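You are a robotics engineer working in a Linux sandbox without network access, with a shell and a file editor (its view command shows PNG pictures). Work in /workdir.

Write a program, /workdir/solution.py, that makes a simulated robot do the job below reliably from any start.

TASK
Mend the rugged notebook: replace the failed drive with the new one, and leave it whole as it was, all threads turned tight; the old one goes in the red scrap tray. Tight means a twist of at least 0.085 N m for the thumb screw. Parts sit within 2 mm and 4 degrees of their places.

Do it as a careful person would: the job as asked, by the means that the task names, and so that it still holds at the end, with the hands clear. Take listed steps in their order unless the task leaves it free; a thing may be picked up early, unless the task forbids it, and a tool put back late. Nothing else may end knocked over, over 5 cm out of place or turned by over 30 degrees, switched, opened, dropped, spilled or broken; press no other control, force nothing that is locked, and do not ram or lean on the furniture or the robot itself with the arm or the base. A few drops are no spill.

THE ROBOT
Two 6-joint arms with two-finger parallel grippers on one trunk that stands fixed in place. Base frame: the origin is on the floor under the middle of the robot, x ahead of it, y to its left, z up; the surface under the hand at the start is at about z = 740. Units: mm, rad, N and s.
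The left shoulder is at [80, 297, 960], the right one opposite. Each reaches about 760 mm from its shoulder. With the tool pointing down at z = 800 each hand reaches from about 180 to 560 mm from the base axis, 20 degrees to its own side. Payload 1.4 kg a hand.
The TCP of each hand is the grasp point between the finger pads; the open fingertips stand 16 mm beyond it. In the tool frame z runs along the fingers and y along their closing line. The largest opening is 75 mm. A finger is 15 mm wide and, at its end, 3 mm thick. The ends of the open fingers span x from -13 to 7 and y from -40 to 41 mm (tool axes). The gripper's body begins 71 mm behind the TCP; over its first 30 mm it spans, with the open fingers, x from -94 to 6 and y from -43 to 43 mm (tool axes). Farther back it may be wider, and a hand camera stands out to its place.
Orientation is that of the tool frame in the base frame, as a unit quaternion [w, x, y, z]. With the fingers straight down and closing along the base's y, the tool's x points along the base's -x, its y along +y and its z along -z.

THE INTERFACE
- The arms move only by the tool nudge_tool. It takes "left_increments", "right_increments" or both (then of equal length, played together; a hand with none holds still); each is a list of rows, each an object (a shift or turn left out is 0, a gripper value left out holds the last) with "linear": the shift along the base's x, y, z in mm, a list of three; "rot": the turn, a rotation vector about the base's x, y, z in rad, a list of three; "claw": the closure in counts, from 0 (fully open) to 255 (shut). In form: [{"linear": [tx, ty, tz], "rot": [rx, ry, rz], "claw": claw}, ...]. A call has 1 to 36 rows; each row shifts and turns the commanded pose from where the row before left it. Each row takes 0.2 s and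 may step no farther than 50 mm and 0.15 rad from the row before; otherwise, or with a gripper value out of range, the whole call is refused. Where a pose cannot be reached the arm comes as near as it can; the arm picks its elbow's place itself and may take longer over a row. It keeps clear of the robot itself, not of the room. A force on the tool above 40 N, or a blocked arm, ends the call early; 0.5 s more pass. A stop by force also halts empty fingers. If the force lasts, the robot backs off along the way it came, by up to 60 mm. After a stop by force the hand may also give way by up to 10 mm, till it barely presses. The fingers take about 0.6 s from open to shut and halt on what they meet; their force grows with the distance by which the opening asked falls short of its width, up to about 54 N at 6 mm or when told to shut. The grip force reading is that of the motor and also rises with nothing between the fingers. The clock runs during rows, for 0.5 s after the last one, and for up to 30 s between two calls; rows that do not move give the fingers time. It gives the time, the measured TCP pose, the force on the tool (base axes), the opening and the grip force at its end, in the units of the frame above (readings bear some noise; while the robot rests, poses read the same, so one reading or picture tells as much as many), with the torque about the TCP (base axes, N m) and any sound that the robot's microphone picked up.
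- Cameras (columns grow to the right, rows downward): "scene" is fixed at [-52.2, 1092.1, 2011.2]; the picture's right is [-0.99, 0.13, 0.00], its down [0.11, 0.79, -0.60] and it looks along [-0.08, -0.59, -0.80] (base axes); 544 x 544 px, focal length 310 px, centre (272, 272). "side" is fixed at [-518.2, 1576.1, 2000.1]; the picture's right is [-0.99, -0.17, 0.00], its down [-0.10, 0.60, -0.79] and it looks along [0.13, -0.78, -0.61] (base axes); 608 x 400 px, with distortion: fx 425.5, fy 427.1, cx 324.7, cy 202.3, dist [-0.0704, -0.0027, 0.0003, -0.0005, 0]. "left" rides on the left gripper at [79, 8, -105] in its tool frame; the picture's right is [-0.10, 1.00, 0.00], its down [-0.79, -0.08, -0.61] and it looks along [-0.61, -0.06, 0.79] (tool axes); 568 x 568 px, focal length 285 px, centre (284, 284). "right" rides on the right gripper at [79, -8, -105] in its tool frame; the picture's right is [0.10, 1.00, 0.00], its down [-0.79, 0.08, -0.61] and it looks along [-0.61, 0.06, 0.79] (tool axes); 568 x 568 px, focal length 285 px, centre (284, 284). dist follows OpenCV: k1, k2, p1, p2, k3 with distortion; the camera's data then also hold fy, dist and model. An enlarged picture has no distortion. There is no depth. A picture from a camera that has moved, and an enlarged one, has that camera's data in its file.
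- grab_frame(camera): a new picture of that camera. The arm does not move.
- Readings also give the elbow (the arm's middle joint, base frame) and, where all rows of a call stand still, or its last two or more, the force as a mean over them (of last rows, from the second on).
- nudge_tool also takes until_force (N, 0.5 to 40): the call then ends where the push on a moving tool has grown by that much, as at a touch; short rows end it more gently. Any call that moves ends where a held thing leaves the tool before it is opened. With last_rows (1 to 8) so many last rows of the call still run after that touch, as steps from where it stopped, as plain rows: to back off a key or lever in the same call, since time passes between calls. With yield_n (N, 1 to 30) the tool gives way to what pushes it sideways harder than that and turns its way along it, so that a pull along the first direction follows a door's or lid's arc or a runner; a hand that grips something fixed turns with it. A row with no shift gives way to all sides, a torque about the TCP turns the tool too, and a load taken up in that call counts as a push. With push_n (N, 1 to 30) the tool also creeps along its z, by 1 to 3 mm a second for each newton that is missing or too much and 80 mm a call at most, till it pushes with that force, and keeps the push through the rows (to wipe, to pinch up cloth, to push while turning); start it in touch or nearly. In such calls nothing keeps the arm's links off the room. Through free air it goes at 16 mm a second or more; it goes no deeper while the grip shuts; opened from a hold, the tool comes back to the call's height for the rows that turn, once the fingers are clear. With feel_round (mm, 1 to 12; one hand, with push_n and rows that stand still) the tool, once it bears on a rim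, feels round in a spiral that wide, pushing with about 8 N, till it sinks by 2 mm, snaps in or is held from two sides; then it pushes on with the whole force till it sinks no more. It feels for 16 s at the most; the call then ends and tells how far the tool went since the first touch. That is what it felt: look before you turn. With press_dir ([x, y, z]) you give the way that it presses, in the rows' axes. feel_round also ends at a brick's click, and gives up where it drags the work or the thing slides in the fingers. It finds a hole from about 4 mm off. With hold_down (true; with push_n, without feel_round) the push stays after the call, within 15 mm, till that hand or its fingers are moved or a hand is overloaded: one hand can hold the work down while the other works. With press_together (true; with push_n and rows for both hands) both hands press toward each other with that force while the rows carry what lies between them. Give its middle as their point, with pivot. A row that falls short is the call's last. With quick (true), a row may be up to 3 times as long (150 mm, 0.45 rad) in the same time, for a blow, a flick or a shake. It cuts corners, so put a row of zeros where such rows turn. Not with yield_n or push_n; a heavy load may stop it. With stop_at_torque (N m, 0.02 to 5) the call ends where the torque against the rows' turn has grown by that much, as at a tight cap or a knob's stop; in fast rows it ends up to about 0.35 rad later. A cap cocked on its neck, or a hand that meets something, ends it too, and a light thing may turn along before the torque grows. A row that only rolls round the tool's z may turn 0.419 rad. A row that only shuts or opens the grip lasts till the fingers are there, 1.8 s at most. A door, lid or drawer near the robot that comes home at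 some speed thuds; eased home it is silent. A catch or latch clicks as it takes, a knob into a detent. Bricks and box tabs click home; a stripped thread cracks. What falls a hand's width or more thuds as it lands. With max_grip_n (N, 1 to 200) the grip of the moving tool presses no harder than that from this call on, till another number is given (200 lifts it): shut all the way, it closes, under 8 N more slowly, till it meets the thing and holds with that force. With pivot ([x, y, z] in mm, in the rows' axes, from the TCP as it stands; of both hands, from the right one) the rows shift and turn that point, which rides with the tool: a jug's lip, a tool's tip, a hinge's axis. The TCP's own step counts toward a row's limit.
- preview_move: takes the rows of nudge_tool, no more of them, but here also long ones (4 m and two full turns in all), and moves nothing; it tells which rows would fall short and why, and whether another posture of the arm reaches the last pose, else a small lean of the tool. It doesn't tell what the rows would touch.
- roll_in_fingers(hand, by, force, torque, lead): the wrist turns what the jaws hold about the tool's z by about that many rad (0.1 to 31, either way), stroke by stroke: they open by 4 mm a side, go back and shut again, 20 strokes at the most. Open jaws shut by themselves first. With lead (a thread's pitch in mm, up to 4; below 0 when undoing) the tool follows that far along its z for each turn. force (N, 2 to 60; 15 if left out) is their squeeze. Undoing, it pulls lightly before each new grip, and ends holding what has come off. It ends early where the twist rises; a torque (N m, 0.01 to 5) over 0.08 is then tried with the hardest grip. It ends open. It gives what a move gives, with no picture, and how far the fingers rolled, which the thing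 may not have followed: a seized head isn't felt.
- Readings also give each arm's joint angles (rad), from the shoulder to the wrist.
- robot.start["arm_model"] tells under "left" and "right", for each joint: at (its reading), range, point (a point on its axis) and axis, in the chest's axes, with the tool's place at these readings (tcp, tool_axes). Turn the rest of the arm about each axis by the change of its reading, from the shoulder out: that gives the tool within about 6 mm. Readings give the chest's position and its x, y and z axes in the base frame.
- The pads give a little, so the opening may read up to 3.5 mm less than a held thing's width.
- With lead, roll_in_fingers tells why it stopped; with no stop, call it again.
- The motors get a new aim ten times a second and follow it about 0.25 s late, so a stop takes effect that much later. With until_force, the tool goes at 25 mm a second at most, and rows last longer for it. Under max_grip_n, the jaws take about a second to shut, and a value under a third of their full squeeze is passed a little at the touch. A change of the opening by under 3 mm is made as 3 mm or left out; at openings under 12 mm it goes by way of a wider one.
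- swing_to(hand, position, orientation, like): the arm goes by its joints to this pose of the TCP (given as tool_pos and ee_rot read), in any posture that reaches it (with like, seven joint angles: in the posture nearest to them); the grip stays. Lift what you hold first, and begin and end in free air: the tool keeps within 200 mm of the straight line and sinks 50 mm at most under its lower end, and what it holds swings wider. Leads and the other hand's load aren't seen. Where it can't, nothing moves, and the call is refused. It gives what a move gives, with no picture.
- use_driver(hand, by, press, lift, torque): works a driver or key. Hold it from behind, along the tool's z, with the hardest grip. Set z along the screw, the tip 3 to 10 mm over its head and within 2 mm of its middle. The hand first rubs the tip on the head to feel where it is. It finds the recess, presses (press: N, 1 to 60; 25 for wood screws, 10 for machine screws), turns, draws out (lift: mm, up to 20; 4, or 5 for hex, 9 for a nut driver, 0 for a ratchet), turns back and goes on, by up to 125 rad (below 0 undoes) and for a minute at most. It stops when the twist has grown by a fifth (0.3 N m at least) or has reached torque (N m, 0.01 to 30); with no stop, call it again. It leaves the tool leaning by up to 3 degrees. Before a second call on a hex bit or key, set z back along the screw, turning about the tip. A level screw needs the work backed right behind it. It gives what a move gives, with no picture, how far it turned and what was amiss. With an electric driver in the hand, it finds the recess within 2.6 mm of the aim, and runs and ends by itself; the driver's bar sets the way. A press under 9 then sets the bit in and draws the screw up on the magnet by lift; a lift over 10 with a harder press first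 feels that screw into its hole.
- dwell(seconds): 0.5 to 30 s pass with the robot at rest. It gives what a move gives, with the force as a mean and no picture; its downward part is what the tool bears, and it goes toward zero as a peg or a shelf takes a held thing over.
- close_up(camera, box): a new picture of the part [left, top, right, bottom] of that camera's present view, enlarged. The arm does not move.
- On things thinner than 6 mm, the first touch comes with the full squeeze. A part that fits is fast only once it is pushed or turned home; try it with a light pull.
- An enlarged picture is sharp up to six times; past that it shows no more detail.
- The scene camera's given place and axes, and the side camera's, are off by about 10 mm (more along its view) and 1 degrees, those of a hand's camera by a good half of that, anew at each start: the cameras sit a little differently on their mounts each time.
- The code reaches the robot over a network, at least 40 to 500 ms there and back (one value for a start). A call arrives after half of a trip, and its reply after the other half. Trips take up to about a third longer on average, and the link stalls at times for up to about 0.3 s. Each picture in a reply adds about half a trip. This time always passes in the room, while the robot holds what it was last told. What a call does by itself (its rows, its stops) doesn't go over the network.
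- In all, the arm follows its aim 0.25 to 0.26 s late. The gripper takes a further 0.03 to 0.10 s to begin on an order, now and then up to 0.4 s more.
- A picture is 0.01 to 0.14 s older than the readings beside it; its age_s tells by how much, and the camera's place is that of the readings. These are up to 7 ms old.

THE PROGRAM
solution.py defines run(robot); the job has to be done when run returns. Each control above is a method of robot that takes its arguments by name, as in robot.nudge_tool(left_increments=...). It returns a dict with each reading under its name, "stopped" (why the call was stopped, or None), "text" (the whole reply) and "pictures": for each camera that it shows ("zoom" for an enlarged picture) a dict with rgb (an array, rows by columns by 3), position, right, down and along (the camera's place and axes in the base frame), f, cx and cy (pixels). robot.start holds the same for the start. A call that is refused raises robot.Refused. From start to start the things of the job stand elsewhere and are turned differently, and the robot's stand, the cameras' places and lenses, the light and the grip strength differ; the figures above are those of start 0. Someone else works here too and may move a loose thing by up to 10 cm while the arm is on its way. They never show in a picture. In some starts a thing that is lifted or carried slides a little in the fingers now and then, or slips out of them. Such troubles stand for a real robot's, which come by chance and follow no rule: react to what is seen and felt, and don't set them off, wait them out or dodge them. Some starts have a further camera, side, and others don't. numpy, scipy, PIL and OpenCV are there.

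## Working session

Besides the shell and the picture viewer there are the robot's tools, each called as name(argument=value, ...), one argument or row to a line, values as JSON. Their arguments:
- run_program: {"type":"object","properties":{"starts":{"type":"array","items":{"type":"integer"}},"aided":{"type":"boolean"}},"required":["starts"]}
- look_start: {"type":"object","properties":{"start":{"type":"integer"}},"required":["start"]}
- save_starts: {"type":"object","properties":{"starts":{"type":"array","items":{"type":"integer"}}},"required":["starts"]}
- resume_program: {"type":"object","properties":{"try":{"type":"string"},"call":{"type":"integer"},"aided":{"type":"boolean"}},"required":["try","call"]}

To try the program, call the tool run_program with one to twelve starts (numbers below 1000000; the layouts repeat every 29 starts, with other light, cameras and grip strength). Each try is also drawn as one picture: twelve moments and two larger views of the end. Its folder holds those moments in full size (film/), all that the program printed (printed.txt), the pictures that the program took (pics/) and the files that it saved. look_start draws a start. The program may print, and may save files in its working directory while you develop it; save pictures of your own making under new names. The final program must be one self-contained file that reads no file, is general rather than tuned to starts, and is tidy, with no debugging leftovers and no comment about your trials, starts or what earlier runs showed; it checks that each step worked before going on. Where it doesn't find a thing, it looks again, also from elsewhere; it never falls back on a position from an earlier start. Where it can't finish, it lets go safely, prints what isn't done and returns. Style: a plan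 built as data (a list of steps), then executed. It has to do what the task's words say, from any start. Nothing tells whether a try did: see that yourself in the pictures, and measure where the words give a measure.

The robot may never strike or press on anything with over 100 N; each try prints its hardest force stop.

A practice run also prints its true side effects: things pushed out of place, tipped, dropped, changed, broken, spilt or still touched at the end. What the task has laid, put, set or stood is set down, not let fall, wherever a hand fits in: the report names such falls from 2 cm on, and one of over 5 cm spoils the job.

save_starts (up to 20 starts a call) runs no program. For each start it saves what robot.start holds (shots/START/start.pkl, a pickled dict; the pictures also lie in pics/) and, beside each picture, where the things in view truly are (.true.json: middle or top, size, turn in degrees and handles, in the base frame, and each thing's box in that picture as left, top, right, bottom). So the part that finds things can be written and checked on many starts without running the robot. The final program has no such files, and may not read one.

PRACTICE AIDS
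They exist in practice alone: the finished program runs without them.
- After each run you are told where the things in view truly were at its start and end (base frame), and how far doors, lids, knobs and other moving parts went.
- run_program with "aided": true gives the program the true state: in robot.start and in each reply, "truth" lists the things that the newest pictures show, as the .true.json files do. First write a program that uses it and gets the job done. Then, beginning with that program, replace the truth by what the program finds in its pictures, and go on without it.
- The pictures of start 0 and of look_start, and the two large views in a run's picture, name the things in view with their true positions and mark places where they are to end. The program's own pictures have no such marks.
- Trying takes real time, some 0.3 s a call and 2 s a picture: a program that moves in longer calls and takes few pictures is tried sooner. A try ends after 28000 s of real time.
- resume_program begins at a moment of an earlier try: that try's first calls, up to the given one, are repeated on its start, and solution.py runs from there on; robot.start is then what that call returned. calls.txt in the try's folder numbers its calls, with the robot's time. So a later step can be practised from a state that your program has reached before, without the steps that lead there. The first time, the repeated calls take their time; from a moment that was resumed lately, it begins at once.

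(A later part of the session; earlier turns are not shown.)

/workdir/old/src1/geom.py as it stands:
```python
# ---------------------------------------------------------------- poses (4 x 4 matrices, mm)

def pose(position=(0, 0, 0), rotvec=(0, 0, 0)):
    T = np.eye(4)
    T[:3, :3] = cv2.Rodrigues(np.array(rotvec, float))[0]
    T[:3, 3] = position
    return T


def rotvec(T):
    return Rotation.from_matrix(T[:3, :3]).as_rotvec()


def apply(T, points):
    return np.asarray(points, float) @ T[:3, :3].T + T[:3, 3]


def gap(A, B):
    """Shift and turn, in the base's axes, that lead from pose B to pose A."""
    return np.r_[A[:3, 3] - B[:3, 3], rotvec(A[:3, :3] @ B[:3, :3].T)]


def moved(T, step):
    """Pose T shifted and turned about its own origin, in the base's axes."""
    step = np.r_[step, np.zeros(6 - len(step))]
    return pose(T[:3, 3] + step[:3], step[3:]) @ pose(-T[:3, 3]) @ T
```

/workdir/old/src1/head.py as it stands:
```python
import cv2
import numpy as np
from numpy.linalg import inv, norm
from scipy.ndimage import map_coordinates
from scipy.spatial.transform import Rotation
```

View /tmp/a.png

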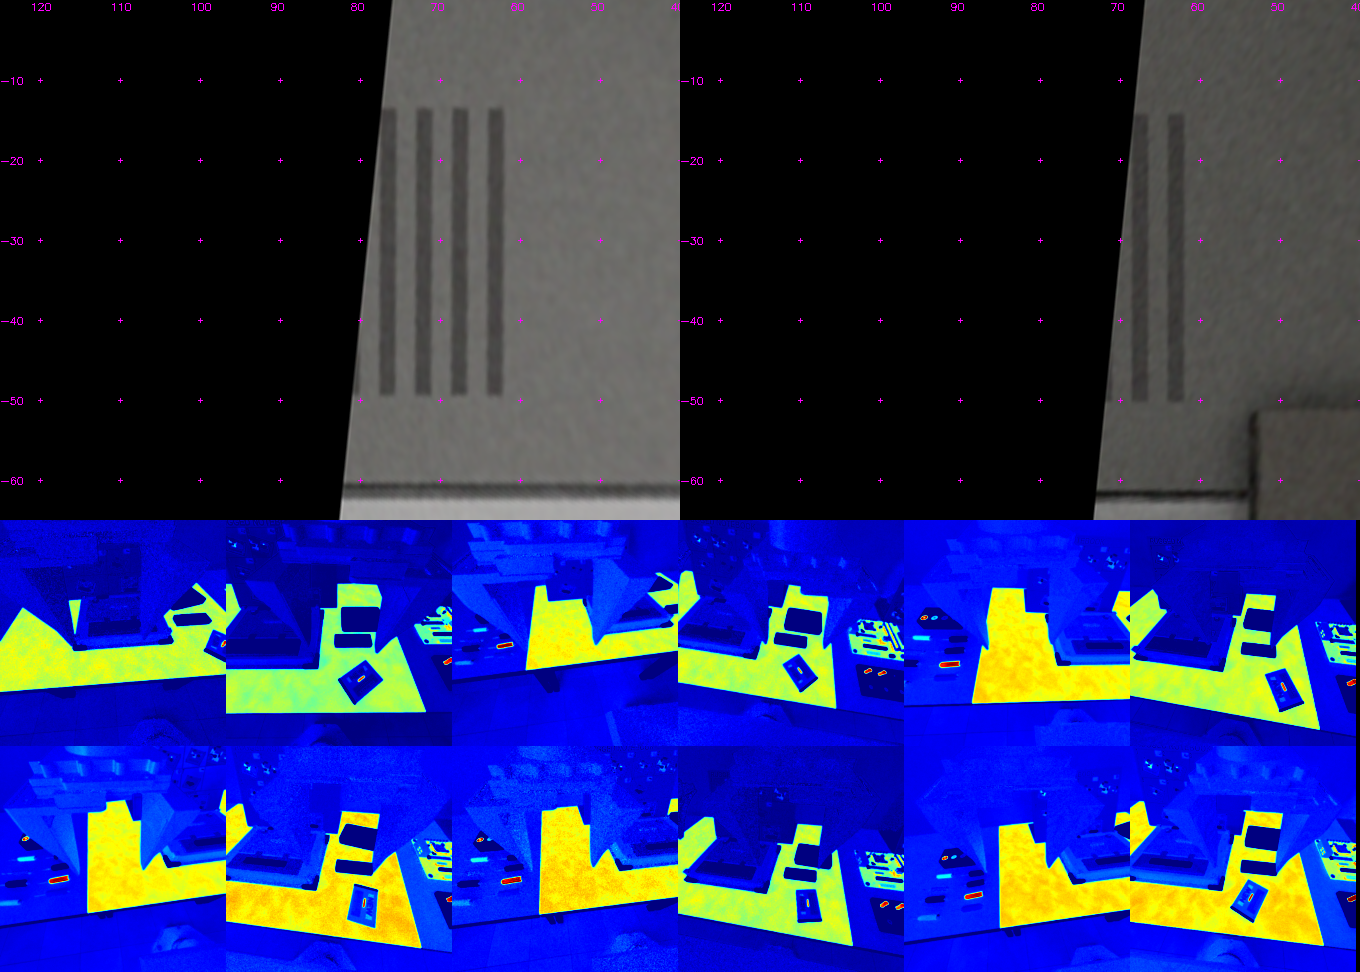

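```bash
cd /workdir && ls && wc -l src/* && cat src/head.py src/geom.py && cat model.tpl 2>/dev/null || cat src/model.tpl
```

```text
an.py
an2.py
ba.py
build.py
dev.py
devhead.py
e.py
ehead.py
exp_head.py
kin.py
lagrep.py
m1.py
model.tpl
mont.py
old
pics
runs
shots
show.py
solution.py
src
start0
summ.py
tpl.py
   56 src/geom.py
  198 src/hand.py
   10 src/head.py
   76 src/job.py
   93 src/model.py
  207 src/vision.py
  138 src/world.py
  778 total
from functools import cached_property
from itertools import product

import cv2
import numpy as np
from numpy.linalg import inv, norm
from scipy import fft
from scipy.ndimage import map_coordinates
from scipy.optimize import least_squares
from scipy.spatial.transform import Rotation
# ---------------------------------------------------------------- poses (4 x 4 matrices; mm and rad)

def pose(position=(0, 0, 0), turn=(0, 0, 0)):
    T = np.eye(4)
    T[:3, :3] = cv2.Rodrigues(np.array(turn, float))[0]
    T[:3, 3] = position
    return T


def placed(x, y, z, yaw=0.0):
    return pose((x, y, z), (0, 0, yaw))


def yaw_of(T):
    return np.arctan2(T[1, 0] - T[0, 1], T[0, 0] + T[1, 1])


def apply(T, points):
    return np.asarray(points, float) @ T[:3, :3].T + T[:3, 3]


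def gap(A, B):
    """The shift and the turn, in the base's axes, that lead from pose B to pose A."""
    return np.r_[A[:3, 3] - B[:3, 3], Rotation.from_matrix(A[:3, :3] @ B[:3, :3].T).as_rotvec()]


def moved(T, step):
    """Pose T shifted, and turned about its own origin, in the base's axes."""
    step = np.r_[step, np.zeros(6 - len(step))]
    return pose(T[:3, 3] + step[:3], step[3:]) @ pose(-T[:3, 3]) @ T


def raised(T, height):
    return moved(T, (0, 0, height))


def stepped(T, step):
    """Pose T shifted and turned in its own axes."""
    return T @ pose(step[:3], step[3:])


def pointing(position, yaw, tilt):
    """A tool pose: fingers down, then tilted about their closing line away from the camera, then turned by yaw."""
    return placed(*position, yaw) @ pose(turn=(0, np.pi - tilt, 0))


def eased(count):
    """Shares of a way, one for each row, that begin and end gently."""
    t = np.arange(1, count + 1) / count
    return t * t * (3 - 2 * t)


def carried(T):
    """The step, in its own axes, of a frame that rides at pose T on another, for each step of that other."""
    back = T[:3, :3].T
    return np.block([[back, -back @ np.cross(np.eye(3), T[:3, 3])], [0 * back, back]])
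# ---------------------------------------------------------------- the things, as boxes

BENCH = 740.0
MAT, ALLOY, DARK, BLACK = (70, 107, 140), (125, 130, 138), (58, 60, 60), (40, 42, 43)
WHITE, CREAM, YELLOW, WOOD, RED = (200, 200, 198), (212, 202, 158), (215, 185, 45), (180, 130, 80), (165, 45, 42)
STEEL, BEIGE, BRASS, COPPER = (175, 175, 175), (150, 138, 125), (180, 145, 75), (185, 105, 62)
BOARD, GREEN, BLUE = (56, 78, 105), (52, 108, 64), (58, 108, 180)
SOFT, SHARP, ROUND = 0, 1, 2
SIDES = (1, -1)


def box(x, y, z, colour, edges=SHARP):
    """A number for x or y stands for plus and minus it; one for z for a flat label."""
    x, y = (span if np.ndim(span) else (-span, span) for span in (x, y))
    return [*sorted(x), *sorted(y), *(z if np.ndim(z) else (z, z + 0.002)), *colour, edges]


def disc(x, y, radius, z, colour):
    return box((x - radius, x + radius), (y - radius, y + radius), z, colour, ROUND)


def frame(inner, outer, z, colour):
    """Four walls between two rectangles, each given by its half sides."""
    return [wall for s in SIDES for wall in (box(outer[0], (s * inner[1], s * outer[1]), z, colour),
                                             box((s * inner[0], s * outer[0]), inner[1], z, colour))]


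def corners(inner, outer, begin, z, colour):
    """Four angles between two rectangles."""
    return [wall for a, b in product(SIDES, SIDES) for wall in (
        box((a * begin[0], a * outer[0]), (b * inner[1], b * outer[1]), z, colour),
        box((a * inner[0], a * outer[0]), (b * begin[1], b * inner[1]), z, colour))]


def shifted(boxes, offset):
    return np.array(boxes, float) + np.r_[np.repeat(offset, 2), np.zeros(4)]


def drive(body, label):
    return [box($dw=34.1, ($dy0=-48.6, $dys=46), (0, $dh=9.6), body), box($dw, ($dys, $dy1=50), (0, $dh), YELLOW),
            box($dtw=2.6, $dtl=11, ($dh, $dth=20.4), BLUE), box(($dlx0=8, $dlx1=26.2), ($dly0=-37, $dly1=33.1), $dh, label),
            box(($dwx0=-28.5, $dwx1=-5.3), ($dly0, $dly1), $dh, WHITE)]


SHAPES = {name: np.array(boxes, float) for name, boxes in {
    "bench": [box(2000, 2000, (-20, 0), MAT, SOFT)],
    "notebook": [
        *shifted(frame(($rx=62.5, $ry=119.5), (66, 130), (6, $rim=46), ALLOY), ($cx=26, 0, 0)),
        *(box($nx=107, (s * 130, s * $ny=145), (6, $rim), ALLOY) for s in SIDES),
        *(box(x, 130, (6, $rim), ALLOY) for x in ((92, $nx), ($bx1=-45.1, -39.7), (-$nx, $bx0=-100))),
        *(box(($bx0, $bx1), (s * $by=107.1, s * 130), (6, $rim), ALLOY) for s in SIDES),
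        box(($bx0, $bx1), $by, (6, $bz=27.3), DARK), box(($jx0=90.7, $jx1=104.4), ($jy0=37, $jy1=83.5), $rim, CREAM),
        *(box((a * 90.5, a * 109.5), (b * 128.5, b * 147.5), (6, 56), BLACK, SOFT) for a, b in product(SIDES, SIDES)),
        *(box((x - 8, x + 8), (s * 145, s * 145.01), (26, 34), BLACK) for x in (-40, -10, 25, 55) for s in SIDES),
        box((107, 330), (-170, 250), (0, 7), ALLOY, SOFT), box(121, 159, (0, 6), BLACK, SOFT),
        *(box((a * 80, a * 121), (b * 118, b * 160), (6, 14), WOOD, SOFT) for a, b in product(SIDES, SIDES)),
        *shifted(frame(($lx=57.5, $ly=114.1), ($rx, $ry), (6, $lz=43.1), BLACK), ($cx, 0, 0)),
        box((-32, 84), ($py=-4.5, 115), (6, $pz=21.6), BOARD), box((-32, 84), (-115, $py), (6, $pz), ALLOY),
        box(($gx0=47.3, $gx1=79.6), ($gy0=7.2, $gy1=76), ($gz=25.6 - 1, $gz), GREEN), box(($hx0=57.7, $hx1=68.8), ($hy0=16.3, $hy1=69.9), $gz, WHITE),
        box(($kx0=14.3, $kx1=36.1), ($ky0=35.9, $ky1=62), ($pz, $kz=25.9), COPPER), box((23, 31), (38, 110), (24, 28), COPPER, SOFT),
        box(($fx0=-28.1, $fx1=18.2), ($fy0=64.8, $fy1=111), ($pz, $fz=31.6), ALLOY), disc($fx=-5, $fy=87.9, $fr=20.8, $fz, DARK),
        *(disc($sx=76, s * $sy=88, $pr=5.9, ($pz, $lz), BRASS) for s in SIDES), disc($cx, $iy=8, $pr, ($pz, $iz=30.7), BRASS),
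        *shifted([*corners(($qx0=36.6, $qy0=50.9), ($qx1=38.4, $qy1=53.6), ($qx2=21, $qy2=37.5), ($pz, $qz=27.3), BLACK),
                  box($qx2, ($qy0, $qy1), ($pz, $qzy=26.1), YELLOW)], ($cx, $dy=-60, 0))],
    "cover": [
        box($cw=61.2, $cl=118, (0, $ch=3.6), DARK), box(($clx0=-37.4, $clx1=-15.1), ($cly0=-99.8, $cly1=-43.8), $ch, WHITE),
        box($hw=5.8, $hl=31.6, ($ch, $hh=12.1), BLACK), box((-50, -12), (62, 112), $ch, DARK, SOFT),
        *(disc(50, s * $sy, $wr=9, $ch, BEIGE) for s in SIDES)],
    "battery": [
        box($bw=25.8, $bl=105, (0, $bh=28.3), DARK), box($blw=7.1, $bll=60, $bh, YELLOW),
        *(box(($bw, $btx=46), (s * $bty0=36.1, s * $bty1=53.9), ($btz0=18.3, $btz1=21.9), DARK) for s in SIDES)],
    "caddy": [
        *(box((s * $aw0=26.8, s * $aw=38.5), ($ay0=-49.1, $ay1=49.1), (11, $ah=12.2), ALLOY) for s in SIDES),
        *(box($aw0, y, (11, $ah), ALLOY) for y in (($ay0, $awy0=-29.8), ($awy1=37.9, $ay1))),
        *(box((s * 36.5, s * $aw), $ask=37.5, (0, 11), ALLOY) for s in SIDES),
        *(box((s * $as0=29, s * $as1=36.9), $asl=45.9, $ah, DARK) for s in SIDES),
        box($atw=8.1, ($ay1, $aty=77), (11, $ah), ALLOY), box($abw=10.9, ($aby0=-41.9, $aby1=-36.9), ($ah, $abh=21), BLUE)],
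    "old drive": drive(DARK, RED),
    "new drive": drive((160, 165, 172), GREEN),
    "tray": [*frame(($tx0=52.7, $ty0=72.2), ($tx1=55.3, $ty1=74.4), (0, $tz=20.4), RED), box(52, 72, (0, 4), RED, SOFT)],
    **{name: [disc(0, 0, $sr=6.9, (0, $sh=8.1), STEEL)] for name in ("left screw", "right screw", "inner screw")},
}.items()}
SEATS = {"cover": placed($cx, 0, 43), "battery": placed($bx=-72, 0, 28), "caddy": placed($cx, $dy, 21),
         "old drive": placed($cx, $dy, 21), "new drive": placed($cx, $dy, 21), "inner screw": placed($cx, $iy, 21 + $ah),
         "left screw": placed($sx, $sy, 43 + $ch), "right screw": placed($sx, -$sy, 43 + $ch)}


def gripper(opening):
    """The corners of the convex pieces of the gripper, in the tool's frame."""
    tip = [(x, y, z) for x, wide, z in ((7, 3.5, 17), (-7, 3.5, 17), (7, 8, -15), (-34, 8, -15)) for y in (0, wide)]
    root = tip[4:] + [(7, 0, -70), (-80, 0, -70), (7, 38, -66), (7, 38, -72)]
    fingers = [(np.array(piece) + [0, opening / 2, 0]) * [1, side, 1] for piece in (tip, root) for side in SIDES]
    return fingers + [np.array(list(product((7, -94), (55, -55), (-65, -130))), float)]
```

```bash
cd /workdir && cat src/hand.py
```

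```text
# ---------------------------------------------------------------- an arm with soft joints, and where its tool truly is

JOINTS = [0, 1, 3, 4, 5, 6]
STIFFNESS = np.array([80e3, 80e3, 80e3, 10e3, 10e3, 10e3])      # N mm a rad
FRICTION = np.array([5.5, 13, 11, 7, 5, 7]) * 1e-3              # rad by which a joint trails its aim
TREMOR = np.array([2.5, 3, 5.5, 4.5, 2.5, 3]) * 1e-3            # rad by which it lands elsewhere each time
BACKLASH = np.array([2.9, 0.4, 0.4, 0.4, 1.0, 1.0]) * 1e-3      # rad by which a link trails its motor
COARSE = np.array([True, True, True, False, False, False])      # joints that can't make fine steps
ERROR_SPREAD = np.r_[5, 5, 5, np.full(6, 0.02), np.full(3, 3.0), 0.03, 0.03, 0.05]
ERROR_DRIFT = np.r_[np.full(3, 0.3), np.full(6, 0.001), np.full(3, 0.3), np.full(3, 0.002)]
OPEN = 75.0
DOWNWARD = np.array([0, 0, -1, 0, 0, 0])


class Trouble(Exception):
    """A step can't be done."""


class Hand:
    """One arm. Its poses are the true ones, which an error model, fed by the pictures, gets from the readings."""

    def __init__(self, robot, name):
        start, model = robot.start, robot.start["arm_model"][name]
        chest = np.array(start["chest position"])
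        self.robot, self.name, self.side = robot, name, 1 if name == "left" else -1
        self.zero, self.limits = np.array(model["at"])[JOINTS], np.array(model["range"])[JOINTS]
        self.limits = np.clip(self.limits + [0.03, -0.03], [[-9], [-9], [0.4], [-9], [-9], [-9]], 9)
        self.points, axes = np.array(model["point"])[JOINTS] + chest, np.array(model["axis"])[JOINTS]
        self.axes = axes / norm(axes, axis=1, keepdims=True)
        self.home = pose(model["tcp"] + chest, Rotation.from_matrix(np.array(model["tool_axes"]).T).as_rotvec())
        self.error, self.wander = np.zeros(15), ERROR_SPREAD ** 2
        self.lag, self.lag_doubt = np.array([0 * FRICTION, FRICTION]), np.array([FRICTION, 0.3 * FRICTION]) ** 2
        self.play, self.adrift = np.zeros(6), False
        self.motors = np.array(start[name + "_joint angles"])[JOINTS]
        self.read(start)
        self.aim = self.read_pose
        self.mount = inv(self.read_pose) @ camera_pose(start["pictures"][name])

    # -- kinematics

    def nominal(self, q):
        """The tool's pose at these joint angles by the arm's model, and how it changes with them."""
        T, axes, points = np.eye(4), np.empty((6, 3)), np.empty((6, 3))
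        for k, angle in enumerate(q - self.zero):
            axes[k], points[k] = T[:3, :3] @ self.axes[k], apply(T, self.points[k])
            joint = pose(turn=self.axes[k] * angle)
            joint[:3, 3] = self.points[k] - joint[:3, :3] @ self.points[k]
            T = T @ joint
        T = T @ self.home
        return T, np.r_[np.cross(axes, T[:3, 3] - points).T, axes.T]

    def true(self, q):
        T, J = self.nominal(q + self.error[3:9])
        return stepped(pose(self.error[:3]) @ T, self.error[9:]), J

    @property
    def links(self):
        return self.motors + self.play

    @property
    def pose(self):
        return self.true(self.links)[0]

    def bearing(self, T):
        return np.arctan2(*(T[1::-1, 3] - self.points[0, 1::-1]))

    def solve(self, T, q=None):
        """The joint angles that come nearest to pose T, and by how much (mm) they miss it."""
        if q is None:
            bearing = self.bearing(T)
            roll = (np.arctan2(-T[0, 1], T[1, 1]) - bearing + np.pi) % (2 * np.pi) - np.pi
            q = np.array([-bearing, 0.6, 1.5, 0.6, np.pi / 2, roll])
        weights = np.array([1, 1, 1, 200, 200, 200])
        for _ in range(40):
            now, J = self.true(q)
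            miss, J = gap(T, now) * weights, J * weights[:, None]
            step = np.linalg.solve(J.T @ J + 25 * np.eye(6), J.T @ miss)
            before, q = q, np.clip(q + step * min(1, 0.3 / (np.abs(step).max() + 1e-12)), *self.limits.T)
            if np.abs(q - before).max() < 3e-5:
                break
        return q, norm(miss)

    def sway(self):
        """How the tool's pose, in its own axes, follows the error."""
        T, J = self.true(self.links)
        return np.hstack([np.kron(np.eye(2), T[:3, :3].T) @ np.hstack([np.eye(6, 3), J]), np.eye(6)])

    # -- moving

    def read(self, reply):
        w, x, y, z = reply[self.name + "_ee_rot"]
        self.read_pose = pose(reply[self.name + "_tool_pos"], Rotation.from_quat([x, y, z, w]).as_rotvec())
        q = np.array(reply[self.name + "_joint angles"])[JOINTS]
        T, J = self.nominal(q)
        q = q + J[:3].T @ np.linalg.solve(J[:3] @ J[:3].T + 1e4 * np.eye(3), gap(self.read_pose, T)[:3])
        travel = q - self.motors
        self.motors, self.play = q, np.clip(self.play - travel, -BACKLASH, BACKLASH)
        self.wander = self.wander + ERROR_DRIFT ** 2 * min(0.05 + 2 * np.abs(travel).max(), 1)
        self.lag_doubt += (np.array([[0.25], [0.12]]) * FRICTION) ** 2 * min(0.1 + 2 * np.abs(travel).max(), 1)
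        self.opening = reply[self.name + "_opening"]
        self.force = np.array(reply.get(self.name + "_mean force", reply[self.name + "_contact_force"]))
        self.torque = np.array(reply[self.name + "_torque"])

    def drive(self, path, loads=None, opening=None, still=0, **options):
        """Plays joint angles, one set a row, led by what friction and the wanted loads on the work will take."""
        rows, aims, way, last = [], [], np.zeros(6), self.links
        for k, q in enumerate(path):
            moving = np.abs(q - last) > 1e-3
            way, last = np.where(moving, np.sign(q - last), way), np.where(moving, q, last)
            motors = q + np.where(way, way * BACKLASH, -self.play)
            lead = self.lag[0] + way * self.lag[1]
            if loads is not None:
                lead = lead + self.nominal(q)[1].T @ loads[k] / STIFFNESS
            before = aims[-1] if aims else self.aim
            step = gap(self.nominal(motors + lead)[0], before)
            count = int(max(norm(step[:3]) / 48, norm(step[3:]) / 0.145)) + 1
            rows += [{"linear": list(step[:3] / count), "rot": list(step[3:] / count)}] * count
            aims += [moved(before, step * (n + 1) / count) for n in range(count)]
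        rows += [{"linear": [0, 0, 0]}] * still
        aims += [aims[-1] if aims else self.aim] * still
        if opening is not None:
            rows = [{**row, "claw": int(np.clip(255 * (1 - opening / OPEN), 0, 255))} for row in rows]
        for first in range(0, len(rows), 36):
            reply = self.robot.nudge_tool(**{self.name + "_increments": rows[first:first + 36]}, **options)
            self.read(reply)
            self.aim = aims[first:first + 36][-1]
            if reply["stopped"]:
                self.aim, self.adrift = self.nominal(self.motors + self.lag[0])[0], True
                return reply["stopped"]
        if loads is None and way.any():
            self.adapt(motors - self.motors, way)
        return None

    def adapt(self, shortfall, way):
        """Learns from a move through free air by how much each joint trails its aim."""
        if self.adrift:
            self.aim, self.adrift = self.nominal(self.motors + self.lag[0] + way * self.lag[1])[0], False
            self.lag_doubt[0] += FRICTION ** 2
            return
        gain = np.abs(way) * self.lag_doubt / (self.lag_doubt.sum(0) + TREMOR ** 2)
        self.lag = self.lag + gain * shortfall * [np.ones(6), way]
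        self.lag[1] = np.clip(self.lag[1], 0.5 * FRICTION, 2 * FRICTION)
        self.lag_doubt = self.lag_doubt * (1 - gain)

    def track(self, poses):
        path = [self.links]
        for T in poses:
            path.append(self.solve(T, path[-1])[0])
        return path[1:]

    def line(self, T, speed, start=None):
        """Joint angles along the straight way to pose T, at about this speed (mm a second)."""
        start = self.pose if start is None else start
        step = gap(T, start)
        count = int(np.ceil(max(norm(step[:3]), 250 * norm(step[3:])) / (0.2 * speed))) + 1
        return self.track(moved(start, step * share) for share in eased(count))

    def travel(self, T, speed=120, opening=None):
        """Goes through free air to pose T: straight with the TCP, and turning the way that the wrist can."""
        start, begin, (end, _) = self.pose, self.links, self.solve(T)
        step, path = gap(T, start), []
        count = int(np.ceil(max(norm(step[:3]), 200 * np.abs(end - begin).max()) / (0.2 * speed))) + 2
        for share in eased(count):
            q = begin + share * (end - begin)
            between = self.true(q)[0]
            between[:3, 3] = start[:3, 3] + share * step[:3]
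            path.append(self.solve(between, q)[0])
        return self.drive(path, opening=opening, still=2)

    def settle(self, T, within=0.7, span=30.0, point=(0, 0, 0), tries=6):
        """Corrects in free air till a point of the tool, and a level thing of this span round it, are at pose T."""
        weights = np.array([1, 1, 0.25, 0.15 * span + 10, 0.15 * span + 10, span])
        for attempt in range(tries + 1):
            now, J = self.true(self.links)
            miss = gap(T @ pose(point), now @ pose(point)) * weights
            if norm(miss) < within or attempt == tries:
                return norm(miss)
            J[:3] += np.cross(J[3:].T, now[:3, :3] @ point).T
            J = J * weights[:, None]
            step = np.linalg.solve(J.T @ J + np.diag(np.where(COARSE, 1e9, 400)), J.T @ miss)
            if norm(miss - J @ step) > 0.7 * within:
                step = np.linalg.solve(J.T @ J + 400 * np.eye(6), J.T @ miss)
            self.drive([self.links + step], still=2)

    def press(self, T, force, speed=20, opening=None):
        """Goes straight to pose T, where it is to meet something, and bears down on that with this force."""
        path = self.line(T, speed)
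        rows = int(abs(force) / 4) + 1
        loads = [np.zeros(6)] * len(path) + [DOWNWARD * force * (k + 1) / rows for k in range(rows)]
        return self.drive(path + path[-1:] * rows, loads, opening, still=1)

    def jaws(self, opening, **options):
        self.drive([], opening=opening, still=2, **options)


def camera_pose(picture):
    axes = np.array([picture["right"], picture["down"], picture["along"]]).T
    return pose(picture["position"], Rotation.from_matrix(axes).as_rotvec())
```

```bash
cd /workdir && cat src/vision.py src/world.py
```

```text
# ---------------------------------------------------------------- seeing: models of boxes fitted to a picture's edges

SIDE_SHADE = 0.6    # how light a side is beside a top
EDGE_RISE = 0.09    # the least relative rise that counts as an edge
PIXEL_DOUBT = 2.0


class View:
    """A picture of a hand camera: its lens, its pixels, and what the gripper hides."""

    def __init__(self, picture):
        self.f, self.centre = picture["f"], np.array([picture["cx"], picture["cy"]]) - 0.5
        self.rgb = cv2.GaussianBlur(np.asarray(picture["rgb"], np.float32), (0, 0), 0.7)
        self.size = np.array(self.rgb.shape[1::-1])
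        self.hidden = np.zeros(self.rgb.shape[:2], np.uint8)

    def pixels(self, points):
        return points[..., :2] / np.maximum(points[..., 2:], 1) * self.f + self.centre

    def rays(self, pixels):
        return np.concatenate([(pixels - self.centre) / self.f, np.ones_like(pixels[..., :1])], -1)

    @cached_property
    def slope(self):
        """Which way each colour rises at each pixel; about as long at faint edges as at strong ones."""
        smooth = np.log(cv2.GaussianBlur(self.rgb, (0, 0), 1.3) + 12)
        slope = np.stack([cv2.Sobel(smooth, cv2.CV_32F, 1, 0), cv2.Sobel(smooth, cv2.CV_32F, 0, 1)], -1) / 8
        slope[self.hidden > 0], slope[[0, -1]], slope[:, [0, -1]] = 0, 0, 0
        return slope / (np.sqrt((slope ** 2).sum((2, 3), keepdims=True)) + 0.045)

    def hide(self, points, margin=4):
        hull = cv2.convexHull(np.clip(self.pixels(points), -5000, 5000).astype(np.int32))
        cv2.fillConvexPoly(self.hidden, hull, 1)
        cv2.polylines(self.hidden, [hull], True, 1, 2 * margin)

    def shows(self, pixels, margin=4):
        inside = ((pixels > margin) & (pixels < self.size - 1 - margin)).all(-1)
        at = np.clip(pixels, 0, self.size - 1).astype(int)
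        return inside & (self.hidden[at[..., 1], at[..., 0]] == 0)

    def colours(self, pixels):
        at = [pixels[..., 1], pixels[..., 0]]
        return np.stack([map_coordinates(self.rgb[..., k], at, order=1, mode="nearest") for k in range(3)], -1)


def cast(rays, scene):
    """Depth and colour of what each ray from the camera meets first. scene: pairs of solids and their pose."""
    depth, colour = np.full(len(rays), 1e5), np.full((len(rays), 3), np.nan)
    for solids, T in scene:
        origin, ways = -T[:3, 3] @ T[:3, :3], T[:3, :3].T @ rays.T + 1e-9
        for solid in solids:
            a, b = (solid[0:6:2] - origin)[:, None] / ways, (solid[1:6:2] - origin)[:, None] / ways
            enter, leave = np.minimum(a, b), np.maximum(a, b)
            if solid[9] == ROUND:
                off, square = origin[:2] - (solid[0:4:2] + solid[1:4:2]) / 2, (ways[:2] ** 2).sum(0)
                nearest = -off @ ways[:2] / square
                half = np.sqrt(np.maximum(nearest ** 2 - (off @ off - (solid[1] - solid[0]) ** 2 / 4) / square, 0))
                enter[:2], leave[:2] = nearest - half, nearest + half
            near = enter.max(0)
            hit = np.flatnonzero((near < leave.min(0)) & (near > 0) & (near < depth))
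            depth[hit] = near[hit]
            colour[hit] = solid[6:9] * np.where(enter[2, hit] == near[hit], 1, SIDE_SHADE)[:, None]
    return depth, colour


def edge_points(solids, spacing=3.0):
    """Rows of points along the solids' sharp edges: the place, the edge's direction and the solid's number."""
    rows = []
    for number, solid in enumerate(solids):
        span, lines = solid[:6].reshape(3, 2), []
        if solid[9] == ROUND:
            radius = (solid[1] - solid[0]) / 2
            angles = np.linspace(0, 2 * np.pi, int(12 * radius / spacing), endpoint=False)
            out = np.c_[np.cos(angles), np.sin(angles), 0 * angles]
            lines = [np.c_[[*span[:2].mean(1), z] + radius * out, np.cross((0, 0, 1), out)] for z in span[2]]
        for axis in range(3 * int(solid[9] == SHARP)):
            (low, high), one, two = span[axis], (axis + 1) % 3, (axis + 2) % 3
            count = max(int((high - low) / spacing), 2)
            for u, v in product(span[one], span[two]) if high - low >= 3 else ():
                lines.append(np.zeros((count, 6)))
                lines[-1][:, [one, two, 3 + axis]] = u, v, 1
                lines[-1][:, axis] = np.linspace(low, high, 2 * count + 1)[1::2]
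        rows += [np.c_[line, np.full(len(line), number)] for line in lines if np.ptp(span[2]) > 0.6 or line[0, 2] == span[2, 1]]
    return np.concatenate(rows + [np.empty((0, 7))])


class Edges:
    """The edge points of a thing that a picture should show, with the change of colour across each."""

    def __init__(self, view, rows, T, scene):
        self.view, self.points, self.ways, self.owners = view, rows[:, :3], rows[:, 3:6], rows[:, 6]
        at = apply(T, self.points)
        self.keep((at[:, 2] > 20) & view.shows(view.pixels(at)))
        at, pixels, across = self.project(T)
        offsets = np.array([-2.0, -0.1, 0.1, 2.0])[:, None, None]
        depth, colour = cast(view.rays(pixels + offsets * across).reshape(-1, 3), scene)
        depth, colour = depth.reshape(4, -1), np.log(colour.reshape(4, -1, 3))
        near, far = colour[2] - colour[1], colour[3] - colour[0]
        contrast = norm(near, axis=1)
        keep = (np.abs(depth[1:3].min(0) - at[:, 2]) < 0.7) & (contrast > 0.4) & (norm(far - near, axis=1) < 0.6 * contrast)
        self.change = near[keep] / contrast[keep, None]
        self.keep(keep)

    def keep(self, which):
        self.points, self.ways, self.owners = self.points[which], self.ways[which], self.owners[which]

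    def project(self, T):
        """The points in the camera's frame, their pixels, and the directions across their edges."""
        at = apply(T, self.points)
        pixels = self.view.pixels(at)
        along = self.view.pixels(at + self.ways @ T[:3, :3].T * 0.1) - pixels
        return at, pixels, along[:, ::-1] * [1, -1] / (norm(along, axis=1, keepdims=True) + 1e-9)

    def misses(self, T, reach):
        """How many pixels each point lies off the picture's edge (nan: none), and how a step of T would change that."""
        at, pixels, across = self.project(T)
        steps = np.arange(-reach - 1.5, reach + 1.51, 0.5)
        spots, along = pixels[:, None] + steps[:, None] * across[:, None], across[:, None, ::-1] * [1, -1]
        profile = sum(self.view.colours(spots + k * along) for k in (-1.5, 0, 1.5)) / 3
        rise = ((profile[:, 3:] - profile[:, :-3]) / (profile.mean(1, keepdims=True) + 12) * self.change[:, None]).sum(2)
        steps = (steps[3:] - 0.75)[1:-1]
        before, peak, after = rise[:, :-2], rise[:, 1:-1], rise[:, 2:]
        merit = np.where((peak >= before) & (peak > after) & (peak > EDGE_RISE),
                         np.minimum(peak, 0.5) * np.exp(-0.5 * (steps / reach) ** 2), 0)
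        best = np.arange(len(pixels)), merit.argmax(1)
        fraction = 0.25 * (before[best] - after[best]) / np.minimum(before[best] + after[best] - 2 * peak[best], -1e-9)
        miss = np.where((merit[best] > 0) & self.view.shows(pixels, 2), steps[best[1]] + fraction, np.nan)
        return miss, self.slopes(T)

    def slopes(self, T):
        at, _, across = self.project(T)
        pull = np.c_[across, -(across * at[:, :2]).sum(1) / at[:, 2]] * self.view.f / at[:, 2:] @ T[:3, :3]
        return np.hstack([pull, np.cross(self.points, pull)])

    def search(self, T, doubt):
        """The step of pose T, within its doubt, at which the edges meet those of the picture best."""
        some = slice(None, None, max(len(self.points) // 200, 1))
        wanted = self.change[some, :, None] * self.project(T)[2][some, None, :]
        chance, root = np.random.default_rng(0), np.linalg.cholesky(doubt + 1e-10 * np.eye(6))
        best = np.zeros((1, 6))
        for width, kept in ((1.2, 20), (0.5, 10), (0.25, 5), (0.1, 1)):
            tried = np.r_[best, best[chance.integers(len(best), size=1200)] + width * chance.normal(size=(1200, 6))]
            steps = tried @ root.T
            points = self.points[some] @ Rotation.from_rotvec(steps[:, 3:]).as_matrix().transpose(0, 2, 1) + steps[:, None, :3]
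            at = np.clip(np.round(self.view.pixels(apply(T, points))), 0, self.view.size - 1).astype(int)
            score = (np.maximum((self.view.slope[at[..., 1], at[..., 0]] * wanted).sum((2, 3)), 0) ** 2).mean(1)
            best = tried[np.argsort(0.001 * (tried ** 2).sum(1) - score)[:kept]]
        return root @ best[0]


def match(view, T, boxes):
    """Likely places (score, pose) of a thing standing on the bench, from a picture whose camera is at pose T."""
    cell = np.clip(np.ptp(boxes[:, :4]) / 45, 2, 5)
    middle, radius = T[:3, 3] + 120 * T[:3, 2], int(np.abs(boxes[:, :4]).max() * 1.3 / cell) + 3
    xs, ys = (middle[k] + np.arange(-420, 420, cell) for k in (0, 1))
    top = np.median(boxes[:, 5])
    points = apply(inv(T), np.dstack([*np.meshgrid(xs, ys), np.full((len(ys), len(xs)), BENCH + top)]))
    pixels = view.pixels(points)
    seen = view.shows(pixels, 1) & (points[..., 2] > 20)
    picture = np.log(cv2.remap(view.rgb, pixels.astype(np.float32), None, cv2.INTER_LINEAR) + 20)
    sketch, inside = np.full((2 * radius + 1, 2 * radius + 1, 3), MAT, np.float32), np.zeros((2 * radius + 1,) * 2, np.float32)
    for box in boxes[np.argsort(boxes[:, 5], kind="stable")]:
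        x0, x1, y0, y1 = np.round(box[:4] / cell + radius + 0.5).astype(int)
        sketch[y0:y1, x0:x1], inside[y0:y1, x0:x1] = box[6:9], 1
    sketch, inside = np.log(cv2.GaussianBlur(sketch, (0, 0), 0.8) + 20), cv2.dilate(inside, np.ones((7, 7)))
    layers = [seen.astype(np.float32), *(picture[..., k] * seen for k in range(3)), (picture ** 2).sum(2) * seen]
    spectra, found = [fft.rfft2(layer) for layer in layers], []
    for yaw in np.radians(np.arange(-180, 180, 6)):
        turn = cv2.getRotationMatrix2D((radius, radius), -np.degrees(yaw), 1)
        mask, shape = (cv2.warpAffine(image, turn, inside.shape, borderMode=cv2.BORDER_REPLICATE) for image in (inside, sketch))
        kernels = [np.conj(fft.rfft2(kernel, seen.shape)) for kernel in
                   (mask, *(shape[..., k] * mask for k in range(3)), (shape ** 2).sum(2) * mask)]

        def total(*pairs):
            return fft.irfft2(sum(spectra[a] * kernels[b] for a, b in pairs), seen.shape)

        count = np.maximum(total((0, 0)), 1)
        ours, theirs = (np.array([total(pair[::way]) for pair in ((1, 0), (2, 0), (3, 0))]) for way in (1, -1))
        shared = total((1, 1), (2, 2), (3, 3)) - (ours * theirs).sum(0) / count
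        spreads = (total((4, 0)) - (ours ** 2).sum(0) / count) + (total((0, 4)) - (theirs ** 2).sum(0) / count)
        score = 2 * shared / (spreads + 0.02 * mask.sum()) * np.minimum(count / mask.sum() / 0.7, 1)
        row, column = np.unravel_index(score.argmax(), score.shape)
        found.append((score.max(), placed(xs[(column + radius) % len(xs)], ys[(row + radius) % len(ys)], BENCH, yaw)))
    return sorted(found, key=lambda pair: -pair[0])


def fingertips(view):
    """The pixels of the two fingertips, which stand dark before a light ground; None if they don't."""
    grey = cv2.GaussianBlur(view.rgb.mean(2), (0, 0), 1.0)
    dark, light = np.percentile(grey[int(0.6 * len(grey)):], 15), np.percentile(grey[len(grey) // 3:len(grey) // 2], 70)
    count, labels, stats, _ = cv2.connectedComponentsWithStats((grey < (dark + light) / 2).astype(np.uint8))
    rooted = [k for k in range(1, count) if stats[k, 1] + stats[k, 3] == len(grey) and stats[k, 4] > 2000]
    fingers = np.isin(labels, rooted)
    tops = np.where(fingers.any(0), fingers.argmax(0), len(grey))
    tips = []
    for _ in range(2):
        column = tops.argmin()
        row, reach = tops[column], int(view.f / 16)
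        if not 8 < row < 0.7 * len(grey):
            return None
        left = max(column - reach // 3, 0)
        patch = grey[row - 4:row + 5, left:column + reach // 3]
        cover = np.clip((np.median(patch[0]) - patch) / (np.median(patch[0]) - patch.min()), 0, 1)
        cover[cover < 0.15] = 0
        tips.append([left + cover.sum(0) @ np.arange(cover.shape[1]) / cover.sum(), row + 4.5 - np.sort(cover.sum(0))[-3:].mean()])
        tops[max(column - 2 * reach, 0):column + 2 * reach] = len(grey)
    return np.array(sorted(tips))
# ---------------------------------------------------------------- what is known of the hands and the things

FLAT = np.array([1, 1, 0, 0, 0, 1])


class Part:
    def __init__(self, name, boxes, slot):
        self.name, self.boxes, self.rows, self.slot = name, boxes, edge_points(boxes), slot
        self.at, self.hand = None, None     # its pose: in the tool's frame while a hand holds it

    @property
    def pose(self):
        return self.hand.pose @ self.at if self.hand else self.at


class World:
    """The hands' errors and the things' poses, with one joint doubt (covariance) that each picture narrows."""

    def __init__(self, robot):
        self.robot, self.hands = robot, [Hand(robot, "left"), Hand(robot, "right")]
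        self.slots = {hand: slice(15 * k, 15 * k + 15) for k, hand in enumerate(self.hands)}
        self.parts = {name: Part(name, boxes, slice(30 + 6 * k, 36 + 6 * k)) for k, (name, boxes) in enumerate(SHAPES.items())}
        self.size = 30 + 6 * len(SHAPES)
        self.doubt = np.zeros((self.size, self.size))
        self.parts["bench"].at = placed(0, 0, BENCH)

    def own(self, part):
        return np.eye(self.size)[part.slot]

    def riding(self, hand, T):
        """How a frame at pose T in the tool's follows the errors."""
        return carried(T) @ hand.sway() @ np.eye(self.size)[self.slots[hand]]

    def relative(self, part, hand):
        """A thing's pose in the tool's frame, and how that follows the errors."""
        if part.hand:
            return part.at, self.own(part)
        T = inv(hand.pose) @ part.at
        return T, self.own(part) - self.riding(hand, T)

    def age(self):
        for hand, slot in self.slots.items():
            self.doubt[slot, slot] += np.diag(hand.wander)
            hand.wander = np.zeros(15)

    def define(self, part, T, follows, spread, hand=None):
        """Gives a thing a new pose, whose error follows the others' and has a spread of its own."""
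        self.age()
        change = np.eye(self.size)
        change[part.slot] = follows
        self.doubt = change @ self.doubt @ change.T
        self.doubt[part.slot, part.slot] += np.diag(np.square(spread))
        part.at, part.hand = T, hand

    def seat(self, part, spread=(0.8, 0.8, 0.3, 0.003, 0.003, 0.008)):
        notebook = self.parts["notebook"]
        self.define(part, notebook.at @ SEATS[part.name], carried(SEATS[part.name]) @ self.own(notebook), spread)

    def attach(self, part, hand):
        self.define(part, *self.relative(part, hand), (1.0, 1.0, 1.0, 0.015, 0.015, 0.015), hand)

    def stand(self, part, spread=(1.5, 1.5, 0.2, 0.002, 0.002, 0.02)):
        """A held thing now stands on the bench."""
        T, follows = part.pose, self.own(part) + self.riding(part.hand, part.at)
        self.define(part, placed(*T[:2, 3], BENCH, yaw_of(T)), FLAT[:, None] * follows, spread)

    def shift(self, step):
        for hand, slot in self.slots.items():
            hand.error = hand.error + step[slot]
        for part in self.parts.values():
            if part.at is not None:
                part.at = stepped(part.at, step[part.slot])

    def snapshot(self):
        return self.doubt.copy(), [hand.error for hand in self.hands], [(part.at, part.hand) for part in self.parts.values()]

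    def restore(self, snapshot):
        self.doubt = snapshot[0].copy()
        for hand, error in zip(self.hands, snapshot[1]):
            hand.error = error
        for part, (part.at, part.hand) in zip(self.parts.values(), snapshot[2]):
            pass

    # -- pictures

    def view(self, hand):
        view = View(self.robot.grab_frame(camera=hand.name)["pictures"][hand.name])
        for piece in gripper(hand.opening):
            view.hide(apply(inv(hand.mount), piece), 5)
        return view

    def outline(self, hand, view):
        """The edges that this hand's picture should show, thing by thing."""
        poses = {part: inv(hand.mount) @ self.relative(part, hand)[0]
                 for part in self.parts.values() if part.at is not None and part.hand in (None, hand)}
        scene = [(part.boxes, T) for part, T in poses.items()]
        edges = {part: Edges(view, part.rows, T, scene) for part, T in poses.items()}
        return {part: these for part, these in edges.items() if len(these.points) >= 12}

    def fit(self, hand, view):
        """Fits hand and things to the picture; gives for each thing in view the share of its edges that are met."""
        self.age()
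        total, unsure, camera = np.zeros(self.size), self.doubt, inv(hand.mount)
        for part, edges in sorted(self.outline(hand, view).items(), key=lambda pair: -len(pair[1].points)):
            T, follows = self.relative(part, hand)
            slopes, doubt = edges.slopes(camera @ T), follows @ unsure @ follows.T
            if np.sqrt((slopes @ doubt * slopes).sum(1).mean()) > 2:
                step = edges.search(camera @ T, doubt)
                knowledge = follows.T @ slopes.T @ slopes / len(slopes) * 10
                unsure = np.linalg.solve(np.eye(self.size) + unsure @ knowledge @ follows, unsure)
                self.shift(unsure @ knowledge @ step)
                total += unsure @ knowledge @ step
        for reaches in ((5, 4, 3), (2, 2)):
            outline = self.outline(hand, view)
            if not outline:
                return {}
            for reach in reaches:
                misses, slopes = [], []
                for part, edges in outline.items():
                    T, follows = self.relative(part, hand)
                    miss, slope = edges.misses(camera @ T, reach)
                    misses.append(miss)
                    slopes.append(slope @ follows)
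                found = np.isfinite(np.concatenate(misses))
                miss, slope, step = np.concatenate(misses)[found], np.concatenate(slopes)[found], np.zeros(self.size)
                for width in (reach, reach / 2, reach / 4):
                    weighted = slope.T / (1 + ((miss - slope @ step) / max(width, 0.5)) ** 2) ** 2 / PIXEL_DOUBT ** 2
                    doubt = np.linalg.solve(np.eye(self.size) + self.doubt @ weighted @ slope, self.doubt)
                    step = doubt @ weighted @ (miss + slope @ total) - total
                self.shift(step)
                total += step
        self.doubt = (doubt + doubt.T) / 2
        return {part: (np.abs(miss - slope @ step) < 1).mean() for part, miss, slope in zip(outline, misses, slopes)}

    def suppose(self, part, T, hand):
        """Puts a thing on the bench at pose T, as this hand's picture suggests: known beside the hand, not by itself."""
        follows = FLAT[:, None] * self.riding(hand, inv(hand.pose) @ T)
        self.define(part, T, follows, (4, 4, 0.2, 0.002, 0.002, 0.05))
```

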